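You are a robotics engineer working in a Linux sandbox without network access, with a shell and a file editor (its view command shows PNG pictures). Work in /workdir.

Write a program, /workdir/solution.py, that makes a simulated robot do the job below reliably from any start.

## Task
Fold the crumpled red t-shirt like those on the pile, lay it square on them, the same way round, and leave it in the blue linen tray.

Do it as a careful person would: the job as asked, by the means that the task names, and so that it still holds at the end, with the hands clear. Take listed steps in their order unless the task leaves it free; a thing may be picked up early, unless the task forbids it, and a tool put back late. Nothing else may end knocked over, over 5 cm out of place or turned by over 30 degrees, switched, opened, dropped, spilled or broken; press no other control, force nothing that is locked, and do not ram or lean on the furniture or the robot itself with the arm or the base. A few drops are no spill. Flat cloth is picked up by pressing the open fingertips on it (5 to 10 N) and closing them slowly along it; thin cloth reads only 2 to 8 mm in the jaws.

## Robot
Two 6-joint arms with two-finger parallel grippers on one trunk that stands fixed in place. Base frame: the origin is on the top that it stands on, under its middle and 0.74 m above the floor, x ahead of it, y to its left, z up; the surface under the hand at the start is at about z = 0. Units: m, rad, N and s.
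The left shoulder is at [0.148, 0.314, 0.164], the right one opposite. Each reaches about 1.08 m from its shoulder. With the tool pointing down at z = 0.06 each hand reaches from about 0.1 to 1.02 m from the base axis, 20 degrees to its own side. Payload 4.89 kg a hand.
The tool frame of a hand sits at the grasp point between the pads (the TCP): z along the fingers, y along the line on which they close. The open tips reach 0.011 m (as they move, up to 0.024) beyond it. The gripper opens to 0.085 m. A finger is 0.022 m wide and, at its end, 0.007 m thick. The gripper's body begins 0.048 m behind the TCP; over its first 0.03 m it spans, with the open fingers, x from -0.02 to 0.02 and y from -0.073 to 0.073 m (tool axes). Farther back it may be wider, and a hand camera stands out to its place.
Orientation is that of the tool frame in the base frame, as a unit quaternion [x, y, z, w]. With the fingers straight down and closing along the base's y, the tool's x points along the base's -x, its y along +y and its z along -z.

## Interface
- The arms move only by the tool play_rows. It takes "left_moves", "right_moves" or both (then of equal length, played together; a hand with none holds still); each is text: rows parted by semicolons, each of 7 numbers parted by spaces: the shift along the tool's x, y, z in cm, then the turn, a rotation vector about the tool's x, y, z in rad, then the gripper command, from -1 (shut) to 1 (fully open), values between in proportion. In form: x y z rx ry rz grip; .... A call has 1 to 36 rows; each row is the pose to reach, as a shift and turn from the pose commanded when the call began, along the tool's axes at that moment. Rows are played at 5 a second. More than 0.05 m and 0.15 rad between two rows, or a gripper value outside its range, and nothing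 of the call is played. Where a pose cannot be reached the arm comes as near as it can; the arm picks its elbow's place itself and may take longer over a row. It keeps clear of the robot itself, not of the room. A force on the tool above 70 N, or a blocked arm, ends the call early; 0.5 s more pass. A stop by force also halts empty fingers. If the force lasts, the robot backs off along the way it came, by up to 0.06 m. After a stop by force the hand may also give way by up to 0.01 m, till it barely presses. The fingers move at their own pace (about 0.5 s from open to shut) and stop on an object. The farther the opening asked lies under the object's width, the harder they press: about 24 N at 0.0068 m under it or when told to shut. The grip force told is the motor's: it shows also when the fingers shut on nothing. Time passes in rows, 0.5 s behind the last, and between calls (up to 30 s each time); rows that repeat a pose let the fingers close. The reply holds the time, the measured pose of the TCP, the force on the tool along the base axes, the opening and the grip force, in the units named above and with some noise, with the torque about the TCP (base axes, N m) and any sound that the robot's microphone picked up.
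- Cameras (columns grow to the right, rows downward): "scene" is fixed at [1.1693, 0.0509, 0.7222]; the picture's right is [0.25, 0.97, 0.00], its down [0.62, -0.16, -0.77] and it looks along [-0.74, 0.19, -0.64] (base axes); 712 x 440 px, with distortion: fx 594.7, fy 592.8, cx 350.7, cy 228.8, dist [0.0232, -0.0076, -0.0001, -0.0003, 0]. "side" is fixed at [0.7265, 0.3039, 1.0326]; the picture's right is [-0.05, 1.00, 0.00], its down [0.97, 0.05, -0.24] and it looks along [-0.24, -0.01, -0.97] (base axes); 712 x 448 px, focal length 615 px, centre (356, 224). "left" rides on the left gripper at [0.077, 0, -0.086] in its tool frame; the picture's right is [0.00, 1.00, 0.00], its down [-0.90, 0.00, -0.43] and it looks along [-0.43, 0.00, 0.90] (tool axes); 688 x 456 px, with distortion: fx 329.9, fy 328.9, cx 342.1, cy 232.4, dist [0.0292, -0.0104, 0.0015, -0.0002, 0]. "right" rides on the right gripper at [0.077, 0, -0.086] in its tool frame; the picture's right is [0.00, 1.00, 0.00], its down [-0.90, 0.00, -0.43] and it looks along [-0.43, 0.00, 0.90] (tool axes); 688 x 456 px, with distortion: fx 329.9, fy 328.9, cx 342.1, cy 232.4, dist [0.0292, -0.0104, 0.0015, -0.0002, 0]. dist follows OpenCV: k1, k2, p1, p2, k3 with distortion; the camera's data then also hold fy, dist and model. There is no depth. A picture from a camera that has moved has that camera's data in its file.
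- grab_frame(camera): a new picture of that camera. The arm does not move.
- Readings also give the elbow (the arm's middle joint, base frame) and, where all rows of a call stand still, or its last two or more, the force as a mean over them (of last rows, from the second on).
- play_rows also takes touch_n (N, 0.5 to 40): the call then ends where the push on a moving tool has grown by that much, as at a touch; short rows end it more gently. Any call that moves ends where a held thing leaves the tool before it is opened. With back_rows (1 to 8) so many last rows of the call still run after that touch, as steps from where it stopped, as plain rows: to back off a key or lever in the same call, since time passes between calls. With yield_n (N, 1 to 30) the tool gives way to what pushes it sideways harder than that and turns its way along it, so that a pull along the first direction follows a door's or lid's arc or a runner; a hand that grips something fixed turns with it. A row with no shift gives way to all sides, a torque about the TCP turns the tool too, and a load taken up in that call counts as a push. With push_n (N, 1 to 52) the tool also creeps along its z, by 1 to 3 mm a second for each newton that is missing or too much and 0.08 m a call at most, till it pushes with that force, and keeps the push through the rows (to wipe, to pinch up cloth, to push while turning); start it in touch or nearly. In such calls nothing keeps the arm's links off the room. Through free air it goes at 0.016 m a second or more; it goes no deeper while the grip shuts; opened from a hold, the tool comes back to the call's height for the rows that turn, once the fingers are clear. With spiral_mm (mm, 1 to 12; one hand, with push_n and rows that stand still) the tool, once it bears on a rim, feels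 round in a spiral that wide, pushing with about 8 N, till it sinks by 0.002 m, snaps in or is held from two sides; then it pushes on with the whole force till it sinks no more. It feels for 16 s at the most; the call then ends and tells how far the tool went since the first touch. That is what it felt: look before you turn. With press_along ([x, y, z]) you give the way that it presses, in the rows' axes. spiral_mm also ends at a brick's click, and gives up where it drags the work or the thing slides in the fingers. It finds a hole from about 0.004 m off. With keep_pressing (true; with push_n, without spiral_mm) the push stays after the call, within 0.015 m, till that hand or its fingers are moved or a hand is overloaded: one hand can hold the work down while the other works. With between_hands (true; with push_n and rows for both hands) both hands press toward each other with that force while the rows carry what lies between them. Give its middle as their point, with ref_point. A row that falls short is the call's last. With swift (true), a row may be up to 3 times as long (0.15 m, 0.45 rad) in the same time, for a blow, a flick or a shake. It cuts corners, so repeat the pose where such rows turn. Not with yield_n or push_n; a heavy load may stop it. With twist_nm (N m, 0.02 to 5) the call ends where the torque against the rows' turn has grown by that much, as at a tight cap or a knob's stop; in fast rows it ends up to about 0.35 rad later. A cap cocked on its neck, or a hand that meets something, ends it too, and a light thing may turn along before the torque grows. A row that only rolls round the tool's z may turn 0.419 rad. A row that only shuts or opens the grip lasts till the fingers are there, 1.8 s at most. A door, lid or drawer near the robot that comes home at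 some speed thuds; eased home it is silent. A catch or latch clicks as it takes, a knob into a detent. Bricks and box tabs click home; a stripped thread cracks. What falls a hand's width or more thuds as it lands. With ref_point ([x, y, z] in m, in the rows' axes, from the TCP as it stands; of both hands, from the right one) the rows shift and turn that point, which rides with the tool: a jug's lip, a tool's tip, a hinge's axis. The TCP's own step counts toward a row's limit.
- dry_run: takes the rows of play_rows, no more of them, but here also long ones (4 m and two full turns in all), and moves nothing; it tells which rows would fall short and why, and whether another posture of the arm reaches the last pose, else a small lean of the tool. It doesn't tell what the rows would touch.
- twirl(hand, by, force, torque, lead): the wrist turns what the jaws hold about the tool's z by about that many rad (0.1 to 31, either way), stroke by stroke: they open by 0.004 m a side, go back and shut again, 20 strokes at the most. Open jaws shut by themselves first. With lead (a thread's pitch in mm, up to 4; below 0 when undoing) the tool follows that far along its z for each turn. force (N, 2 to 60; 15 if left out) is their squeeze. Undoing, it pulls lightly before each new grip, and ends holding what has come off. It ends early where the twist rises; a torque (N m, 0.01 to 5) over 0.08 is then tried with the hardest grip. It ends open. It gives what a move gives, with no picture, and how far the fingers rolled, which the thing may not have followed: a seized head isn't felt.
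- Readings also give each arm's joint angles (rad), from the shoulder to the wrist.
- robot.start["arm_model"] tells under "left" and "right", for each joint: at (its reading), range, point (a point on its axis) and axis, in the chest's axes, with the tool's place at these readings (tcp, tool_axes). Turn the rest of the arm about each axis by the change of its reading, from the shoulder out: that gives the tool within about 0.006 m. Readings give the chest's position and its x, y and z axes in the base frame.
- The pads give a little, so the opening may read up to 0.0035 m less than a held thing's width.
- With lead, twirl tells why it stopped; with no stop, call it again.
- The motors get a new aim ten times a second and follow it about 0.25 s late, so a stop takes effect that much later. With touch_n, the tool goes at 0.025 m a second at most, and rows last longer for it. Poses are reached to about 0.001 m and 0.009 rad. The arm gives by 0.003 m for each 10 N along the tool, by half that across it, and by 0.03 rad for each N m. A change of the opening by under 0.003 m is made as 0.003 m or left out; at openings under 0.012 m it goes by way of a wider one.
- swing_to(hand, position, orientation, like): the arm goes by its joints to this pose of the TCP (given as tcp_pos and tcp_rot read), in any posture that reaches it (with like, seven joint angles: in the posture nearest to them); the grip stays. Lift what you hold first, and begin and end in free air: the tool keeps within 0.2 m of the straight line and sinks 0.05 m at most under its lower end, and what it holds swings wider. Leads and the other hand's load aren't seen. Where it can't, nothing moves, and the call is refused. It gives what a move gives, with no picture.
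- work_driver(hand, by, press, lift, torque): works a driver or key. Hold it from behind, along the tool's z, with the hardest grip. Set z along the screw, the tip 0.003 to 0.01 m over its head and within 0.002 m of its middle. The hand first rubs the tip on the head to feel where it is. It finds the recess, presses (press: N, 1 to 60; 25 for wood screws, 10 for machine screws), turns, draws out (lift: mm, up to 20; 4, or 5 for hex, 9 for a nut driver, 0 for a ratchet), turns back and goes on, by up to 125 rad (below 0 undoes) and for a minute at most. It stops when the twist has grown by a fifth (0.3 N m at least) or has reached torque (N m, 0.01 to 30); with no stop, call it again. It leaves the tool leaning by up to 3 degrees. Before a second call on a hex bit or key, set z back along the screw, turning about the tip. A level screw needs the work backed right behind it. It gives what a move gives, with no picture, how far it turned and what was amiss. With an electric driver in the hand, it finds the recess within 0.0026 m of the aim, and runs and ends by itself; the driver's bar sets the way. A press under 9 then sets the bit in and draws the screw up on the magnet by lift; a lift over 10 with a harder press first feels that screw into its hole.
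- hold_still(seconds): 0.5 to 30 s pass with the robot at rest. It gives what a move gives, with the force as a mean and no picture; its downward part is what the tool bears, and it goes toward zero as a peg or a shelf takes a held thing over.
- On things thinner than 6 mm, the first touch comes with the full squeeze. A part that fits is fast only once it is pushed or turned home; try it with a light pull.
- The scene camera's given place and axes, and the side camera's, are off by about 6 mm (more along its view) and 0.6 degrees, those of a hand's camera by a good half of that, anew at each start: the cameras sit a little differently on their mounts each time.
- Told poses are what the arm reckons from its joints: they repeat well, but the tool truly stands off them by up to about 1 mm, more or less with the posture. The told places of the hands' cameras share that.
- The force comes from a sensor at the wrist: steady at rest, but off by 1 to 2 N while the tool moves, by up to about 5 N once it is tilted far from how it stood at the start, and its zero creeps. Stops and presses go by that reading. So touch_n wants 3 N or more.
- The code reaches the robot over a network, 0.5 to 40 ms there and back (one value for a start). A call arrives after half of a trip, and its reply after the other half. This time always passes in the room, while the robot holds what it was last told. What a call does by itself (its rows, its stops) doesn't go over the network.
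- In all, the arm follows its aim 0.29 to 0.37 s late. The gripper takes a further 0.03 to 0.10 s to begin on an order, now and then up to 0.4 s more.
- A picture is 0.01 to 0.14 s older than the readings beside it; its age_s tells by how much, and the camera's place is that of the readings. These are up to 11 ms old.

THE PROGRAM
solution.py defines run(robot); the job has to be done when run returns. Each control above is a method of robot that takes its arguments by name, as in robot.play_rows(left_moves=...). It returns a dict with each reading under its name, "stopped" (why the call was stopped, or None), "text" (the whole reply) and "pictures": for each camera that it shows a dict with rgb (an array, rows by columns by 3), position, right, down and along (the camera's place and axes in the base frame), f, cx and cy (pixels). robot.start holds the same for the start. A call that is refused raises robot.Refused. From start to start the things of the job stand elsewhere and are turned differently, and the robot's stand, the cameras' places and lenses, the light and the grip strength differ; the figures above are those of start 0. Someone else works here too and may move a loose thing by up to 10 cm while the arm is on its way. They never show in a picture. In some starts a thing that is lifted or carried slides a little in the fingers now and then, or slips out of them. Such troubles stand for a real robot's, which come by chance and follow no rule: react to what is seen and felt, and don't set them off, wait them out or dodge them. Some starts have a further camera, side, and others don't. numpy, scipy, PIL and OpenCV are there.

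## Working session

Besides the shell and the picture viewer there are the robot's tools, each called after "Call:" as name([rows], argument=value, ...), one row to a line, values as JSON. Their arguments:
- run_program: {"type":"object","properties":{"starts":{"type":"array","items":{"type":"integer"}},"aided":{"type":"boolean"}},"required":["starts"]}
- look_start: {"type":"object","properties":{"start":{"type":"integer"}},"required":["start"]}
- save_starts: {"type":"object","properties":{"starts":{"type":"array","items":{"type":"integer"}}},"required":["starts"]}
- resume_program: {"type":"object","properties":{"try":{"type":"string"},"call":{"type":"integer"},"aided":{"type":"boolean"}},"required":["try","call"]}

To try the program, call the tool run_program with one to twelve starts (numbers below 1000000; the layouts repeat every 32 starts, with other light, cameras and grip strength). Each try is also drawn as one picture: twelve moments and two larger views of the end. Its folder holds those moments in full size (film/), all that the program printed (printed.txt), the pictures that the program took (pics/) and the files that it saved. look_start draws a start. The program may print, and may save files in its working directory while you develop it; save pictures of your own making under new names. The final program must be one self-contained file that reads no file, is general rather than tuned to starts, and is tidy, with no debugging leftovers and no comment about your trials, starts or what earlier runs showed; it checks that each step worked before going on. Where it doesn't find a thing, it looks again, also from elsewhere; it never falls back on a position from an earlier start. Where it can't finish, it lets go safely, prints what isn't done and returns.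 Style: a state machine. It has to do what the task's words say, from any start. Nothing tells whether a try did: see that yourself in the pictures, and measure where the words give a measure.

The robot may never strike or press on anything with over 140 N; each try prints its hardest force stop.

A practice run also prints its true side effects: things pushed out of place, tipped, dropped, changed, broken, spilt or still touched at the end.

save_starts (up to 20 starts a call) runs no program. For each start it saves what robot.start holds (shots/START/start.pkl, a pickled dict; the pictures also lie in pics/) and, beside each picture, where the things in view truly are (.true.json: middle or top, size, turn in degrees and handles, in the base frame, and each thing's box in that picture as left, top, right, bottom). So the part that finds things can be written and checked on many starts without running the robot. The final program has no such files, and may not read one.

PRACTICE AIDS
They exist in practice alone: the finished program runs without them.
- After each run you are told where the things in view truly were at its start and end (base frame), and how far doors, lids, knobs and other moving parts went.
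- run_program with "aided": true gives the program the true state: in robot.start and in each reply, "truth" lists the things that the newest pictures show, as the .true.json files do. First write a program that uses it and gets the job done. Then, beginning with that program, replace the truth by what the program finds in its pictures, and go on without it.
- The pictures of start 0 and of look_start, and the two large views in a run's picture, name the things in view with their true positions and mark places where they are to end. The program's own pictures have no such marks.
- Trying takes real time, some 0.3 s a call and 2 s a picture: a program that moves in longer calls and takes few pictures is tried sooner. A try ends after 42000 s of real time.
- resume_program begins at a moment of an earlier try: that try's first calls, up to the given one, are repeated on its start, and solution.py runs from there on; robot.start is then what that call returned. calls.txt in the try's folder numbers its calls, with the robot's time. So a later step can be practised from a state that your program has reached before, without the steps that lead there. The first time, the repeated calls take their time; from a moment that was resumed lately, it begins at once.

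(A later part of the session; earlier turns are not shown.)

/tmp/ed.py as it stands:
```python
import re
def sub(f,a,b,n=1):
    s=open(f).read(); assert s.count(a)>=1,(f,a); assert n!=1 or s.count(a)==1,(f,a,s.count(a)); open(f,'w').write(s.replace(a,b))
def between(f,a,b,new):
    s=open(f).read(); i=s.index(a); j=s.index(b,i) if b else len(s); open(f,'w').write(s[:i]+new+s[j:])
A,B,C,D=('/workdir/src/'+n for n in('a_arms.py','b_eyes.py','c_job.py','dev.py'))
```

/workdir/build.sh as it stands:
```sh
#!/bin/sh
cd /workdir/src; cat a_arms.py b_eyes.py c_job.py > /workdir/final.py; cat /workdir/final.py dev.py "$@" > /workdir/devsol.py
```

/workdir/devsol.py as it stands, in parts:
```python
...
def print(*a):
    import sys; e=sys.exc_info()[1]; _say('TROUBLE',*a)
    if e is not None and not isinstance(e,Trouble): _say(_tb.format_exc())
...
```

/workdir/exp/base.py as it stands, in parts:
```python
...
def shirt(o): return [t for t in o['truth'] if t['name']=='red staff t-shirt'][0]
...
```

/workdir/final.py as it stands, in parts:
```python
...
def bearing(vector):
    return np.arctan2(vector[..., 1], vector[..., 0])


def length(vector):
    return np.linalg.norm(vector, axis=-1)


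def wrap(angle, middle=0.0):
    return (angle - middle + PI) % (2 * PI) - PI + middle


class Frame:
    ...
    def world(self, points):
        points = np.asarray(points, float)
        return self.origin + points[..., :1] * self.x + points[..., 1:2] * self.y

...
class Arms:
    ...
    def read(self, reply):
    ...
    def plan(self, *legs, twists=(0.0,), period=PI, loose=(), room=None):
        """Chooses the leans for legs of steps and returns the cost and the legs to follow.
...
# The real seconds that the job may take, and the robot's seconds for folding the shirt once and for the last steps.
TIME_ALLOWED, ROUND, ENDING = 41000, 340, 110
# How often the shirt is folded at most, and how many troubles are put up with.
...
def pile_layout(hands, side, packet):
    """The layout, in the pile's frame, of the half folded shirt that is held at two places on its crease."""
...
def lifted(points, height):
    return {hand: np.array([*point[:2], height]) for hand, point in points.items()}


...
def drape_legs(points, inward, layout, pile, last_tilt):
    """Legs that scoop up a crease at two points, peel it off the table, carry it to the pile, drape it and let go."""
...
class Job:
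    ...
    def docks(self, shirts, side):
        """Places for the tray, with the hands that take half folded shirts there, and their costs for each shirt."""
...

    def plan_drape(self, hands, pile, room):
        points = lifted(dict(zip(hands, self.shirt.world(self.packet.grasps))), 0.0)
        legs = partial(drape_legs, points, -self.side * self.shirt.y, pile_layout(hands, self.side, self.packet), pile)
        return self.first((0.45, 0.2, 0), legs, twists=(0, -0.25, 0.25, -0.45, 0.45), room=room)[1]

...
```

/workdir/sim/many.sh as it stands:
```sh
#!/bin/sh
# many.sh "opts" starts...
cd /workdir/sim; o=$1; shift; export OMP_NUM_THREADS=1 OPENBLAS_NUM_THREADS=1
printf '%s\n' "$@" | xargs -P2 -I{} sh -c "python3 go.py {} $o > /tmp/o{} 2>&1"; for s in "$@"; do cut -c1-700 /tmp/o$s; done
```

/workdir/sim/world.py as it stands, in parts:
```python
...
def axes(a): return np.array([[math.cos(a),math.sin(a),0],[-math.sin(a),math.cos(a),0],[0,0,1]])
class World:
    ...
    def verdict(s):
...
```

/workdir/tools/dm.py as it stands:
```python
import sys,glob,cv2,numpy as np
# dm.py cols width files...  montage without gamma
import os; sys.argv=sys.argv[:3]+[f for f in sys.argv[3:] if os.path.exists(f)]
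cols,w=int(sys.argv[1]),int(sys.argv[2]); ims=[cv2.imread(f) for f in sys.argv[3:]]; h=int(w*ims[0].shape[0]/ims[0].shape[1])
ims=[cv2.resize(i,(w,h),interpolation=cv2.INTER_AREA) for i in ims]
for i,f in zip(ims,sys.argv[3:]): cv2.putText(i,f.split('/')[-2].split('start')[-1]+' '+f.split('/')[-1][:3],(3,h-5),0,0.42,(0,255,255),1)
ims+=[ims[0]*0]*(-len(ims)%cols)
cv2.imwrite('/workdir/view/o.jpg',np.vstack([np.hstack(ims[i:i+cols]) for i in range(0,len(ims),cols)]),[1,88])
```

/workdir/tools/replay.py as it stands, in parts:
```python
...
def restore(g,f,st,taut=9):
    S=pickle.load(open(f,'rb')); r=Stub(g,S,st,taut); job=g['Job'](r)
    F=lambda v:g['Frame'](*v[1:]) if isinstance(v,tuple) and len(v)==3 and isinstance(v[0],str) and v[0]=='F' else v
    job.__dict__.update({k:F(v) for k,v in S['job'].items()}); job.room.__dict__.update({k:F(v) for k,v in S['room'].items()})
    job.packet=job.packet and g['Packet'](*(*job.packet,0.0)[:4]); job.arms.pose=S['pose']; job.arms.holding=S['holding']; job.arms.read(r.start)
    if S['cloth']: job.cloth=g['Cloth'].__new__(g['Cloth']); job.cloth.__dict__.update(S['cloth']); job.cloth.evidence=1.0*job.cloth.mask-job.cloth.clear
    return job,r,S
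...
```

View /workdir/view/o.jpg

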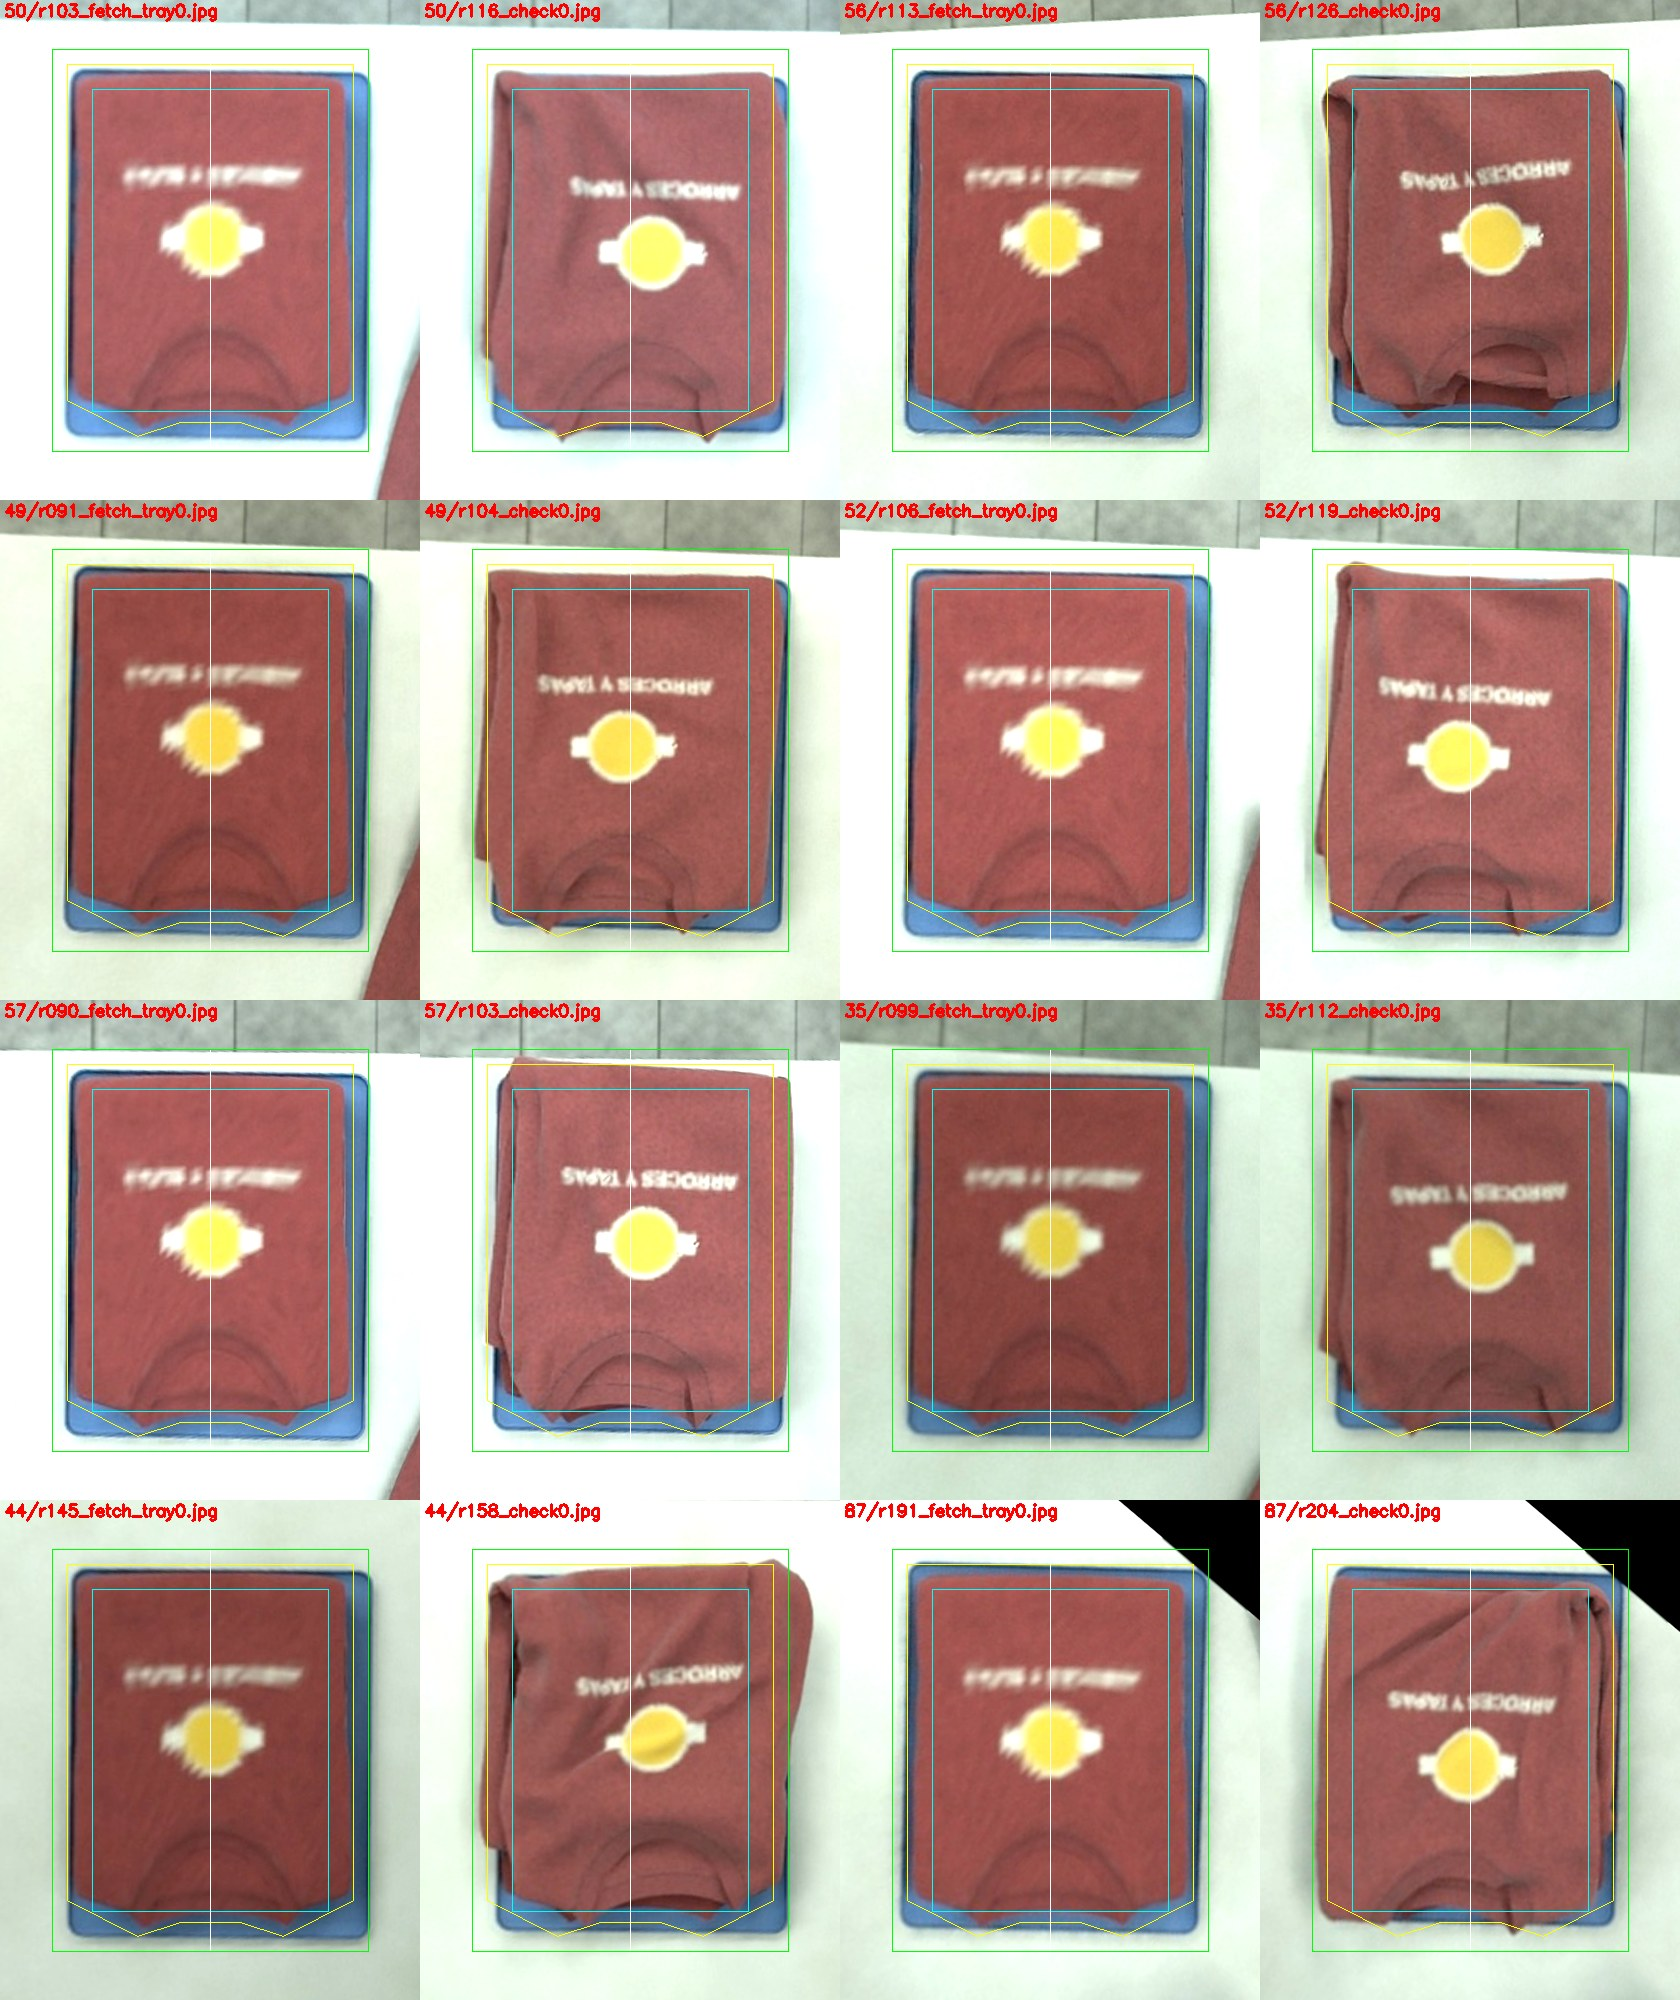

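```bash
cd /workdir; cat tools/replay.py | cut -c1-250; cat > /tmp/dr.py <<'E'
import sys,glob; sys.path.insert(0,'/workdir/tools'); from replay import *
import numpy as np
g={}; exec(compile(open('/workdir/final.py').read(),'final','exec'),g); globals().update({k:v for k,v in g.items() if not k.startswith('__')})
for r in ['017_start49','017_start52','017_start57','018_start35','018_start44','019_start87']:
    f=sorted(glob.glob(f'/workdir/runs/{r}/s*_drape.pkl'))[-1]; j=restore(g,f,int(r.split('start')[1])%32)
    legs=j.plan_drape(j.carriers,j.pile,j.room)
    print(r,j.carriers,j.side,np.round(j.packet.grasps,3).tolist(),round(j.packet.middle,3),round(j.packet.breadth,3),round(j.packet.collar,3))
    for name,k,i in (('scoop',0,-1),('peel',1,-1),('hang',2,-1),('down',3,-1)):
        p=legs[k].poses[i]; line=bearing(p[0,:2]-p[1,:2])
        print('  ',name,'span %.3f'%length(p[0,:2]-p[1,:2]),[np.round([wrap(2*(q[3]-line))/2,q[4],q[5]],2).tolist() for q in p])
E
python3 /tmp/dr.py
```

```text
import sys,pickle,numpy as np,math
from scipy.spatial.transform import Rotation as R
sys.path.insert(0,'/workdir/tools'); from rooms import load
np.set_printoptions(precision=3,suppress=True,linewidth=200)
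H=('left','right')
class Stub:
    class Refused(Exception): pass
    def __init__(s,g,S,st,taut):
        s.g=g; s.taut=taut; s.start=pickle.load(open(f'/workdir/shots/{st%32}/start.pkl','rb')); s.calls=[]
        s.R={h:g['attitude'](S['pose'][h][None])[0] for h in H}; s.p={h:S['at'][3*k:3*k+3] for k,h in enumerate(H)}; s.gr={h:S['pose'][h][6] for h in H}; s.start.update(s.reply())
    def reply(s,stop=None):
        o=dict(stopped=stop,text='',clock=0)
        for h in H: o[h+'_tcp_pos']=s.p[h].tolist(); o[h+'_tcp_rot']=s.R[h].as_quat().tolist(); o[h+'_finger_gap']=max(0.003,(s.gr[h]+1)*0.0425); o[h+'_force']=[0,0,0]
        return o
    def play_rows(s,**k):
        P={};Q={}
        for h in H:
            if h+'_moves' in k:
                r=np.array([[float(x) for x in l.split()] for l in k[h+'_moves'].split(';')]); P[h]=s.p[h]+s.R[h].apply(r[:,:3]/100); Q[h]=s.R[h]*R.from_rotvec(r[:,3:6]); s.gr[h]=r[-1,6]
        n=-1; stop=None
        if 'touch_n' in k and len(P)==2:
            d=np.linalg.norm(P['left']-P['right'],axis=1)
            if d.max()>s.taut: n=int(np.argmax(d>s.taut)); stop='touch'
        s.calls.append((P,Q,k))
        for h in P: s.p[h]=P[h][n]; s.R[h]=Q[h][n]
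        return s.reply(stop)
def restore(g,f,st,taut=9):
    S=pickle.load(open(f,'rb')); r=Stub(g,S,st,taut); job=g['Job'](r)
    F=lambda v:g['Frame'](*v[1:]) if isinstance(v,tuple) and len(v)==3 and isinstance(v[0],str) and v[0]=='F' else v
    job.__dict__.update({k:F(v) for k,v in S['job'].items()}); job.room.__dict__.update({k:F(v) for k,v in S['room'].items()})
    job.packet=job.packet and g['Packet'](*(*job.packet,0.0)[:4]); job.arms.pose=S['pose']; job.arms.holding=S['holding']; job.arms.read(r.start)
    if S['cloth']: job.cloth=g['Cloth'].__new__(g['Cloth']); job.cloth.__dict__.update(S['cloth']); job.cloth.evidence=1.0*job.cloth.mask-job.cloth.clear
    return job,r,S
if __name__=='__main__':
    g=load(); ns={}; exec(open('/workdir/exp/base.py').read(),ns)
    job,r,S=restore(g,sys.argv[1],int(sys.argv[2]),float(sys.argv[3])); getattr(job,S['state'])()
    P,Q,k=r.calls[int(sys.argv[4])]; print([a for a in k if 'moves' not in a])
    for i in range(len(P['left'])):
        t={h:P[h][i]+Q[h][i].apply([0,0,0.022]) for h in H}; q={h:ns['arm'](h,P[h][i],Q[h][i])[2] for h in H}
        print(i+1,P['left'][i],P['right'][i],f"{np.linalg.norm(t['left']-t['right']):.3f}",' | '.join(' '.join(f'{v:5.2f}' for v in q[h].values()) for h in H))
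    print(list(q['left']))Traceback (most recent call last):
  File "/tmp/dr.py", line 6, in <module>
    legs=j.plan_drape(j.carriers,j.pile,j.room)
         ^^^^^^^^^^^^
AttributeError: 'tuple' object has no attribute 'plan_drape'
```

```bash
cd /workdir; sed -i "s/j=restore(g,f,int(r.split('start')\[1\])%32)/j=restore(g,f,int(r.split('start')[1])%32)[0]/" /tmp/dr.py; python3 /tmp/dr.py
```

```text
017_start49 ('right', 'left') 1 [[0.55, 0.081], [0.322, 0.084]] 0.464 0.238 -0.008
   scoop span 0.228 [[0.0, 0.0, 0.45], [0.0, 0.0, 0.45]]
   peel span 0.228 [[0.0, 0.0, 0.45], [0.0, 0.0, 0.45]]
   hang span 0.235 [[0.45, 0.3, -0.3], [0.45, 0.9, 0.0]]
   down span 0.235 [[0.45, 0.2, -0.45], [0.45, 0.4, -0.45]]
017_start52 ('right', 'left') 1 [[0.57, 0.083], [0.322, 0.09]] 0.467 0.236 0.002
   scoop span 0.248 [[-0.0, 0.0, 0.45], [-0.0, 0.0, 0.45]]
   peel span 0.248 [[-0.0, 0.0, 0.45], [-0.0, 0.0, 0.45]]
   hang span 0.255 [[0.0, 0.6, -0.3], [0.45, 0.9, 0.0]]
   down span 0.255 [[0.0, 0.4, -0.45], [0.45, 0.4, -0.45]]
017_start57 ('right', 'left') 1 [[0.56, 0.082], [0.324, 0.085]] 0.467 0.216 -0.005
   scoop span 0.236 [[-0.0, 0.0, 0.45], [-0.0, 0.0, 0.45]]
   peel span 0.236 [[-0.0, 0.0, 0.45], [-0.0, 0.0, 0.45]]
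   hang span 0.243 [[0.45, 0.3, -0.3], [0.45, 0.9, 0.0]]
   down span 0.243 [[0.45, 0.2, -0.45], [0.45, 0.4, -0.45]]
018_start35 ('right', 'left') 1 [[0.56, 0.078], [0.341, 0.089]] 0.473 0.252 -0.028
   scoop span 0.220 [[0.0, 0.0, 0.45], [0.0, 0.0, 0.45]]
   peel span 0.220 [[0.0, 0.0, 0.45], [0.0, 0.0, 0.45]]
   hang span 0.226 [[0.0, 0.6, -0.3], [0.25, 0.9, 0.3]]
   down span 0.226 [[0.0, 0.2, -0.45], [0.25, 0.6, -0.45]]
018_start44 ('right', 'left') 1 [[0.546, 0.082], [0.341, 0.086]] 0.474 0.202 -0.015
   scoop span 0.205 [[-0.0, -0.2, 0.45], [-0.0, 0.0, 0.45]]
   peel span 0.205 [[0.0, -0.2, 0.45], [0.0, 0.0, 0.45]]
   hang span 0.212 [[-0.25, 0.6, -0.3], [0.45, 0.6, 0.3]]
   down span 0.212 [[-0.25, 0.2, -0.45], [0.45, 0.2, -0.45]]
019_start87 ('right', 'left') -1 [[0.56, -0.08], [0.352, -0.09]] 0.477 0.231 -0.022
   scoop span 0.208 [[0.0, 0.0, -0.45], [0.0, 0.0, -0.45]]
   peel span 0.208 [[0.0, -0.2, -0.45], [0.0, -0.2, -0.45]]
   hang span 0.215 [[0.45, 0.0, -0.3], [0.25, 0.0, 0.6]]
   down span 0.215 [[0.45, -0.4, 0.45], [0.25, 0.2, 0.45]]
```

```bash
cd /workdir; cat > /tmp/dr2.py <<'E'
import sys,glob,copy,time; sys.path.insert(0,'/workdir/tools'); from replay import *
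import numpy as np
g={}; exec(compile(open('/workdir/final.py').read(),'final','exec'),g); globals().update({k:v for k,v in g.items() if not k.startswith('__')})
for r in ['019_start87','018_start44','016_start41']:
    f=sorted(glob.glob(f'/workdir/runs/{r}/s*_fetch_tray.pkl'))[-1]; j=restore(g,f,int(r.split('start')[1])%32)[0]
    ways,costs=j.docks(j.shirt,j.side); room=copy.copy(j.room); print(r,j.side,j.home.origin)
    for k in np.argsort(costs[:,0])[:min(np.isfinite(costs).sum(),7)]:
        room.tray,hands=ways[k]; res=[]
        points = lifted(dict(zip(hands, j.shirt.world(j.packet.grasps))), 0.0)
        for tw in [(0,),(0,0.25*j.side,0.45*j.side),(0,-0.25,0.25),(0,-0.25,0.25,-0.45,0.45)]:
            o='-'
            for tilt in (0.45,0.2,0):
                try:
                    c,legs=j.arms.plan(*drape_legs(points,-j.side*j.shirt.y,pile_layout(hands,j.side,j.packet),room.tray,tilt),twists=tw,room=room)
                    p=legs[3].poses[-1]; line=bearing(p[0,:2]-p[1,:2]); o='%.0f/%.2f %s'%(c,tilt,[round(float(wrap(2*(q[3]-line))/2),2) for q in p]); break
                except NoWay: pass
            res.append(o)
        print('  ',np.round(room.tray.origin,2),hands,'%.1f'%costs[k,0],res)
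E
python3 /tmp/dr2.py
```

```text
019_start87 -1 [0.534 0.302]
   [0.43 0.2 ] ('right', 'left') 8.1 ['14/0.45 [0.0, 0.0]', '14/0.45 [0.0, 0.0]', '14/0.45 [0.0, 0.0]', '14/0.45 [0.45, 0.0]']
   [0.45 0.22] ('right', 'left') 9.7 ['15/0.45 [0.0, 0.0]', '15/0.45 [0.0, 0.0]', '15/0.45 [0.0, 0.0]', '15/0.45 [0.0, 0.0]']
   [0.41 0.17] ('right', 'left') 12.9 ['15/0.45 [0.0, 0.0]', '15/0.45 [0.0, 0.0]', '15/0.45 [0.0, 0.0]', '13/0.45 [0.45, 0.0]']
   [0.47 0.24] ('right', 'left') 14.2 ['16/0.45 [-0.0, -0.0]', '16/0.45 [-0.0, -0.0]', '15/0.45 [-0.0, 0.25]', '15/0.45 [-0.0, 0.25]']
   [0.49 0.26] ('right', 'left') 23.6 ['17/0.45 [0.0, 0.0]', '17/0.45 [0.0, 0.0]', '16/0.45 [0.0, 0.25]', '16/0.45 [0.0, 0.25]']
   [0.51 0.28] ('right', 'left') 42.8 ['18/0.45 [0.0, 0.0]', '18/0.45 [0.0, 0.0]', '17/0.45 [0.0, 0.25]', '17/0.45 [0.0, 0.25]']
018_start44 1 [0.578 0.481]
   [0.58 0.18] ('right', 'left') 1.3 ['17/0.45 [0.0, 0.0]', '14/0.45 [0.0, 0.45]', '14/0.45 [0.0, 0.25]', '14/0.45 [-0.25, 0.45]']
   [0.58 0.15] ('right', 'left') 1.3 ['13/0.45 [0.0, 0.0]', '13/0.45 [0.0, 0.25]', '12/0.45 [-0.25, 0.25]', '12/0.45 [-0.25, 0.25]']
   [0.58 0.21] ('right', 'left') 1.6 ['23/0.45 [0.0, 0.0]', '16/0.45 [0.0, 0.45]', '18/0.45 [0.0, 0.25]', '16/0.45 [0.0, 0.45]']
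   [0.58 0.24] ('right', 'left') 2.5 ['15/0.20 [0.0, 0.0]', '20/0.45 [0.0, 0.45]', '23/0.45 [0.0, 0.25]', '20/0.45 [0.0, 0.45]']
   [0.58 0.12] ('right', 'left') 3.4 ['12/0.45 [0.0, 0.0]', '12/0.45 [0.0, 0.0]', '11/0.45 [-0.25, 0.0]', '11/0.45 [-0.25, 0.0]']
   [0.58 0.27] ('right', 'left') 4.4 ['12/0.00 [0.0, 0.0]', '25/0.45 [0.0, 0.45]', '16/0.20 [-0.25, 0.25]', '25/0.45 [0.0, 0.45]']
   [0.58 0.3 ] ('right', 'left') 8.0 ['-', '17/0.20 [0.0, 0.45]', '21/0.20 [0.0, 0.25]', '17/0.20 [0.0, 0.45]']
016_start41 -1 [0.567 0.342]
   [0.42 0.19] ('right', 'left') 8.4 ['19/0.45 [0.0, 0.0]', '19/0.45 [-0.25, 0.0]', '18/0.45 [0.25, 0.25]', '17/0.45 [0.45, 0.0]']
   [0.4  0.17] ('right', 'left') 9.2 ['19/0.45 [0.0, 0.0]', '18/0.45 [-0.25, 0.0]', '17/0.45 [0.25, 0.0]', '16/0.45 [0.45, 0.0]']
   [0.44 0.21] ('right', 'left') 10.1 ['19/0.45 [0.0, 0.0]', '19/0.45 [0.0, 0.0]', '18/0.45 [0.0, 0.25]', '18/0.45 [0.45, 0.0]']
   [0.46 0.23] ('right', 'left') 13.9 ['19/0.45 [0.0, 0.0]', '19/0.45 [0.0, 0.0]', '19/0.45 [0.0, 0.25]', '18/0.45 [0.45, 0.0]']
   [0.48 0.26] ('right', 'left') 21.7 ['20/0.45 [0.0, 0.0]', '20/0.45 [0.0, 0.0]', '19/0.45 [0.0, 0.25]', '19/0.45 [0.0, 0.45]']
   [0.38 0.15] ('right', 'left') 26.7 ['17/0.45 [0.0, 0.0]', '17/0.45 [0.0, 0.0]', '15/0.45 [0.25, 0.0]', '15/0.45 [0.45, 0.0]']
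   [0.5  0.28] ('right', 'left') 38.0 ['20/0.45 [0.0, 0.0]', '20/0.45 [0.0, 0.0]', '20/0.45 [0.0, 0.25]', '19/0.45 [0.0, 0.45]']
```

```bash
cd /workdir; python3 - <<'E'
exec(open('/tmp/ed.py').read())
sub(C,"""    def plan_drape(self, hands, pile, room):
""","""    def plan_drape(self, hands, pile, room):
        \"\"\"The legs of the drape; the hands may twist on the cloth only the way that smooths the waist's corner.\"\"\"
""")
sub(C,"twists=(0, -0.25, 0.25, -0.45, 0.45), room=room)","twists=self.side * np.array([0, 0.25, 0.45]), room=room)")
E
./build.sh; ls runs | sed 's/.*start//' | awk '{print $1%32}' | sort -n | uniq -c | awk '{printf "%s:%s ",$2,$1}'; echo; time sim/many.sh "states=14 max_miss=2 every=99 'flat=(0.5,-0.06,-100,-1)'" 0 7 8 11 13 21 22 26 27 30 31 | cut -c1-200
```

```text
0:4 1:5 2:3 3:5 4:3 5:1 6:1 7:4 8:3 9:3 10:1 11:1 12:4 13:5 14:1 15:1 16:1 17:2 18:4 19:1 20:1 21:2 22:3 23:2 24:1 25:2 26:1 28:2 29:2 
0 51s t=98 (np.False_, 'tray 0.006 edges(near far right left) [-0.1  0.3  0.2  2.3] fill 0.86 neck [-0.165  0.044  0.019] up True top 0.089') []
   calibrate survey make_room assess spread draw_flat assess fold_side fold_hem measure fetch_tray drape check finish
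7 51s t=98 (np.False_, 'tray 0.006 edges(near far right left) [-0.2  0.3  1.4  1.7] fill 0.87 neck [-0.165  0.026  0.02 ] up True top 0.089') [(60.2, 'HIT box2 left -0.000 at [0.57 0.52 0.02]')]
   calibrate survey make_room assess spread draw_flat assess fold_side fold_hem measure fetch_tray drape check finish
8 64s t=93 (np.True_, 'tray 0.006 edges(near far right left) [-1.9  2.5  0.4 -0.4] fill 0.89 neck [-0.164 -0.009  0.023] up True top 0.090') [(54.9, 'HIT box2 left -0.000 at [0.55 0.58 0.02]')]
   calibrate survey make_room assess spread draw_flat assess fold_side fold_hem measure fetch_tray drape check finish
11 31s t=31 (np.False_, 'tray 0.000 edges(near far right left) [ 12.1 -18.2  25.4 -23.8] fill 0.62 neck [-0.258 -0.159  0.003] up False top 0.075') [(15.4, 'slip left 25 N'), (18.5, 'slip right 25 N')
   calibrate survey make_room assess spread [spread: the cloth slipped out of the left hand] recover trail [trail: the cloth slipped out of the right hand] recover make_room assess spread pull_out tra
13 50s t=94 (np.False_, 'tray 0.006 edges(near far right left) [-0.8 -2.3  0.1  1.8] fill 0.88 neck [-0.165 -0.02   0.031] up True top 0.075') []
   calibrate survey make_room assess spread draw_flat assess fold_side fold_hem measure fetch_tray drape check finish
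21 54s t=105 (np.True_, 'tray 0.005 edges(near far right left) [ 0.2 -1.  -0.6  1.6] fill 0.87 neck [-0.165  0.016  0.019] up True top 0.088') [(65.1, 'HIT box2 left -0.000 at [0.65 0.43 0.02]')]
   calibrate survey make_room assess spread draw_flat assess fold_side fold_hem measure fetch_tray drape check finish
22 52s t=100 (np.False_, 'tray 0.011 edges(near far right left) [ 0.4  2.5  2.1 -0.2] fill 0.87 neck [-0.178 -0.009  0.012] up True top 0.084') [(59.5, 'HIT box2 left -0.000 at [0.63 0.42 0.02]')]
   calibrate survey make_room assess spread draw_flat assess fold_side fold_hem measure fetch_tray drape check finish
26 43s t=95 (np.False_, 'tray 0.007 edges(near far right left) [-1.   3.6  0.6 -0.6] fill 0.85 neck [-0.168 -0.005  0.022] up True top 0.081') []
   calibrate survey make_room assess spread draw_flat assess fold_side fold_hem measure fetch_tray drape check finish
27 51s t=104 (np.True_, 'tray 0.008 edges(near far right left) [-0.8 -1.   1.5 -0.6] fill 0.92 neck [-0.162  0.015  0.031] up True top 0.087') [(62.9, 'HIT box2 left -0.000 at [0.61 0.47 0.02]')]
   calibrate survey make_room assess spread draw_flat assess fold_side fold_hem measure fetch_tray drape check finish
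30 72s t=93 (np.True_, 'tray 0.006 edges(near far right left) [ 0.2 -1.1  1.4  0.2] fill 0.88 neck [-0.166  0.017  0.019] up True top 0.088') [(54.9, 'HIT box2 left -0.000 at [0.61 0.52 0.02]')]
   calibrate survey make_room assess spread draw_flat assess fold_side fold_hem measure fetch_tray drape check finish
31 34s t=63 (np.False_, 'tray 0.000 edges(near far right left) [ 25.1 -21.8  81.3 -72. ] fill 0.00 neck [-0.136 -0.92   0.003] up False top 0.043') []
   calibrate survey make_room assess spread draw_flat assess fold_side spread draw_flat assess fold_side fold_hem measure
real	4m52.548s
user	9m5.300s
sys	0m10.244s
```

```bash
cd /workdir; cut -c8-190 sim/out/11/log.txt | head -40; echo; grep -A4 "STATE fold_side" sim/out/31/log.txt | cut -c8-190; grep -B6 "STATE fold_side" sim/out/31/log.txt | cut -c8-230; python3 tools/dm.py 4 420 sim/out/11/d0[2-4]* sim/out/31/d0[2-9]*
```

```text
t=  0.0 #0 STATE calibrate
t=  1.7 #1   play  | [0.45, 0.234, 0.619] F[-0.1, 0.4, 0.2] g0.085 | [0.45, -0.134, 0.619] F[-0.3, 0.4, -0.6] g0.085
t=  4.6 #4   play  | [0.45, 0.346, 0.619] F[0.3, -0.1, -0.2] g0.085 | [0.45, -0.246, 0.619] F[-0.2, -0.3, 0.4] g0.085
t=  4.6 #6   skew [0.36, -0.84] [[0.45, 0.29, 0.72], [0.45, 0.29, 0.72]]
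t=  4.6 #6   skew [-1.64, 1.25] [[0.45, -0.19, 0.72], [0.45, -0.19, 0.72]]
t=  4.6 #6 STATE survey
t=  5.3 #7   play  | [0.45, 0.346, 0.619] F[-0.5, 0.9, 0.2] g0.085 | [0.45, -0.246, 0.619] F[-0.1, -0.8, 0.5] g0.085
t=  5.3 #9   tray (0.637,0.381,182.8) seen 0.95
t=  7.0 #10   play  | [0.637, 0.361, 0.528] F[-0.4, 0.3, 0.2] g0.085 | [0.406, -0.42, 0.445] F[0.6, -0.3, 0.6] g0.085
t=  7.0 #11   tray (0.636,0.382,183.0) seen 1.00
t=  7.0 #11   pile (0.635,0.387,363.1)
t=  7.0 #11   table (0.394,-0.019,360.2) [0.465, 0.59]
t=  7.0 #11   cloth area 0.307 hidden 0.0000 up True pale 650 at [0.497, -0.07]
t=  7.0 #11 STATE make_room
t=  7.0 #11 STATE assess
t=  8.7 #12   play  | [0.498, 0.157, 0.579] F[-1.2, -0.7, 0.3] g0.085 | [0.497, -0.296, 0.579] F[0.1, -0.0, 0.2] g0.085
t=  8.7 #14   cloth area 0.307 hidden 0.0000 up True pale 708 at [0.497, -0.069]
t=  8.7 #14   match (0.559,0.275,260.1) iou 1.001
t=  8.7 #14   align (0.557,0.276,260.3) mm [-1, 3, 3, 4, 2, 3, 4, 3, 2, 3, 2, 3, 2, 2, 2, 3, 3, 2, 2, 3, 2, 3, 3, 3, 4, 6, 5, 2, 2, -1, -1, -1, -1, -1, -1, -1]
t=  8.7 #14 STATE spread
t= 12.2 #15   play  | [0.768, 0.204, 0.025] F[0.5, 0.6, 1.2] g0.0425 | [0.688, -0.321, 0.025] F[0.1, 0.1, -0.6] g0.0425
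t= 12.2 #15     PIN left [[45, -234], [23, -233], [20, -207], [42, -217], [42, -198]]
t= 12.2 #15     PIN right [[578, -250], [559, -242], [558, -216], [576, -210]]
t= 14.3 #16   play  | [0.768, 0.204, 0.039] F[-20.1, 4.8, -3.4] g0.003 | [0.688, -0.321, 0.039] F[-0.3, 1.0, -0.2] g0.003
t= 15.9 #17   play  | [0.636, 0.194, 0.348] F[0.0, -0.5, -0.1] g0.0 | [0.558, -0.323, 0.348] F[-1.5, 18.4, -9.2] g0.003 STOP the held thing left the tool
t= 15.9 #17 TROUBLE spread: the cloth slipped out of the left hand
t= 15.9 #17 STATE recover
t= 17.4 #18   play  | [0.636, 0.194, 0.348] F[0.0, 0.5, -0.3] g0.0425 | [0.558, -0.323, 0.348] F[-0.9, 17.9, -11.3] g0.003
t= 17.4 #18 STATE trail
t= 19.0 #19   play  | [0.507, 0.318, 0.402] F[-0.1, 0.2, -0.0] g0.085 | [0.408, -0.104, 0.618] F[-0.2, 0.2, 0.5] g0.0 STOP the held thing left the tool
t= 19.0 #19 TROUBLE trail: the cloth slipped out of the right hand
t= 19.0 #19 STATE recover
t= 20.5 #20   play  | [0.507, 0.318, 0.402] F[-0.2, 0.1, 0.3] g0.0425 | [0.408, -0.104, 0.618] F[0.4, 0.2, -0.5] g0.0425
t= 20.5 #20 STATE make_room
t= 20.5 #20 STATE assess
t= 22.8 #21   play  | [0.497, 0.157, 0.579] F[-0.6, 0.1, 0.1] g0.085 | [0.497, -0.296, 0.579] F[0.2, -0.1, -0.3] g0.085
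t= 22.8 #23   cloth area 0.060 hidden 0.0000 up False pale 0 at [0.475, 0.1]
t= 22.8 #23 STATE spread
t= 22.8 #23 STATE pull_out
t= 23.9 #24   play  | [0.475, 0.286, 0.399] F[-0.3, 0.1, 0.0] g0.085 | [0.475, -0.086, 0.399] F[0.4, 0.1, -0.3] g0.085

t= 25.4 #23 STATE fold_side
t= 25.4 #23 STATE spread
t= 27.7 #24   play  | [0.2, 0.093, 0.025] F[-0.2, -0.3, -0.4] g0.0425 | [0.336, -0.454, 0.028] F[0.2, 0.5, 0.1] g0.0425
t= 27.7 #24     PIN left [[23, -233], [0, -233], [0, -210], [0, -186], [20, -207], [20, -183]]
t= 27.7 #24     PIN right [[603, -208], [590, -229], [578, -250], [576, -210], [596, -171]]

t= 42.1 #32 STATE fold_side
t= 42.1 #32   edge from [0.3, 0.0] way (0, 1): 0.238
t= 42.1 #32   straight (0.376,0.185,-79.0) side 1
t= 44.2 #33   play  | [0.573, 0.2, 0.024] F[-0.2, -0.1, 0.6] g0.0425 | [0.76, -0.265, 0.024] F[-0.1, 0.3, -0.1] g0.0425
t= 44.2 #33     PIN left [[0, 233], [23, 233], [20, 206]]
t= 23.9 #20   play  | [0.187, 0.109, 0.143] F[-0.5, 0.4, -0.6] g0.0425 | [0.324, -0.438, 0.143] F[-0.2, -0.2, -0.7] g0.0425
t= 23.9 #20 STATE assess
t= 25.4 #21   play  | [0.5, 0.096, 0.579] F[-0.5, 0.2, 0.2] g0.085 | [0.5, -0.356, 0.579] F[-0.3, -0.5, -0.1] g0.085
t= 25.4 #23   cloth area 0.289 hidden 0.0000 up False pale 0 at [0.468, -0.139]
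t= 25.4 #23   match (0.378,0.169,-75.9) iou 0.924
t= 25.4 #23   align (0.376,0.175,-75.8) mm [17, 3, 3, 2, 4, 6, 12, 13, 10, 6, 5, 5, 3, 2, 3, 3, 6, 3, 10, 8, 7, 7, 8, 11, 12, 29, 35, 23, 15, 13, 15, 16, 18, 18, 17, 17]
t= 25.4 #23 STATE fold_side

t= 40.6 #29   play  | [0.187, 0.109, 0.143] F[0.6, -0.1, -0.1] g0.0425 | [0.324, -0.438, 0.143] F[0.3, 0.9, -0.0] g0.0425
t= 40.6 #29 STATE assess
t= 42.1 #30   play  | [0.5, 0.096, 0.579] F[0.4, -0.4, 0.1] g0.085 | [0.5, -0.356, 0.579] F[0.4, 0.0, -0.3] g0.085
t= 42.1 #32   cloth area 0.283 hidden 0.0000 up False pale 0 at [0.458, -0.131]
t= 42.1 #32   match (0.367,0.173,-76.1) iou 0.909
t= 42.1 #32   align (0.367,0.184,-78.2) mm [19, 11, 5, 3, 3, 2, 3, 2, 2, 4, 4, 5, 2, 2, 4, 5, 6, 3, 34, 31, 26, 20, 16, 11, 9, 22, 42, 26, 19, 18, 19, 19, 18, 16, 15, 12]
t= 42.1 #32 STATE fold_side
```

View /workdir/view/o.jpg

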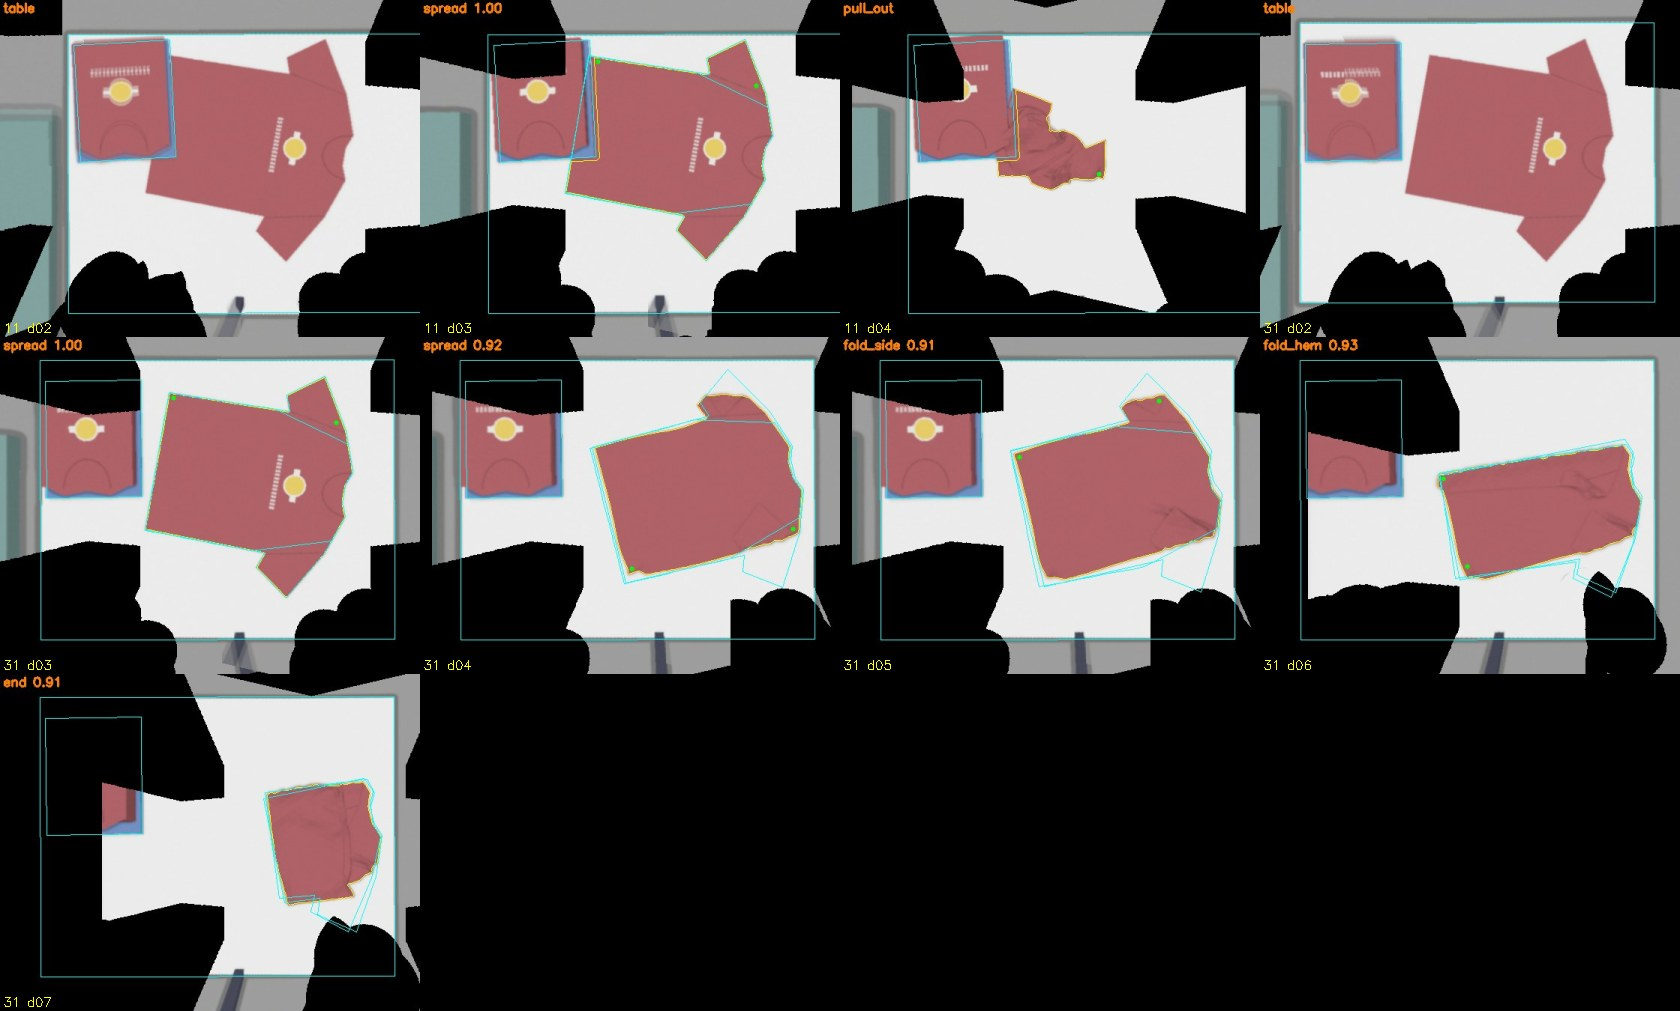

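```bash
cd /workdir; ./build.sh; awk 'length>120{print FILENAME": "FNR}' final.py; python3 - <<'E'
import ast,re,collections
s=open('/workdir/final.py').read(); t=ast.parse(s)
names=collections.Counter(re.findall(r'[A-Za-z_]\w*',s))
defs=[n.name for n in ast.walk(t) if isinstance(n,(ast.FunctionDef,ast.ClassDef))]+[x.id for n in t.body if isinstance(n,ast.Assign) for g in n.targets for x in ast.walk(g) if isinstance(x,ast.Name)]+[a.asname or a.name for n in t.body if isinstance(n,(ast.Import,ast.ImportFrom)) for a in n.names]
print('unused',[d for d in defs if names[d]<2])
print('attrs',[a for a in set(re.findall(r'self\.(\w+)',s)) if len(re.findall(r'\.'+a+r'\b',s))<2 and 'def '+a not in s])
E
sed 's/^TIME_ALLOWED, ROUND, ENDING = 41000/TIME_ALLOWED, ROUND, ENDING = 31000/' final.py > solution.py; diff final.py solution.py; rm -rf src_v12; cp -r src src_v12; cp solution.py exp/solution_020.py
cat > sim/clean.py <<'E'
import sys,time; from world import *
st=int(sys.argv[1]); g={}; exec(compile(open('/workdir/solution.py').read(),'solution','exec'),g); g['FOUR_LAYERS']=0; g['ROUNDS']=1
w=World(st,out=1,slip=0); w.say=lambda *a:None; w.every=999
q=np.c_[UV[:,1]-0.34,UV[:,0]*-1]@axes(math.radians(-100))[:2,:2]; X[:,:2]=q+[0.5,-0.1]; X[:,2]=0.003; V[:]=0
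g['run'](w); print(st,w.t,w.verdict())
E
cd sim; OMP_NUM_THREADS=1 timeout 200 python3 clean.py 8
```

```text
unused ['run']
attrs []
960c960
< TIME_ALLOWED, ROUND, ENDING = 41000, 340, 110
---
> TIME_ALLOWED, ROUND, ENDING = 31000, 340, 110
not done: the shirt lies on the pile, but it sticks out
8 92.81999999999867 (np.False_, 'tray 0.006 edges(near far right left) [-0.9  3.   1.1  0.2] fill 0.90 neck [-0.165 -0.011  0.032] up True top 0.090')
```

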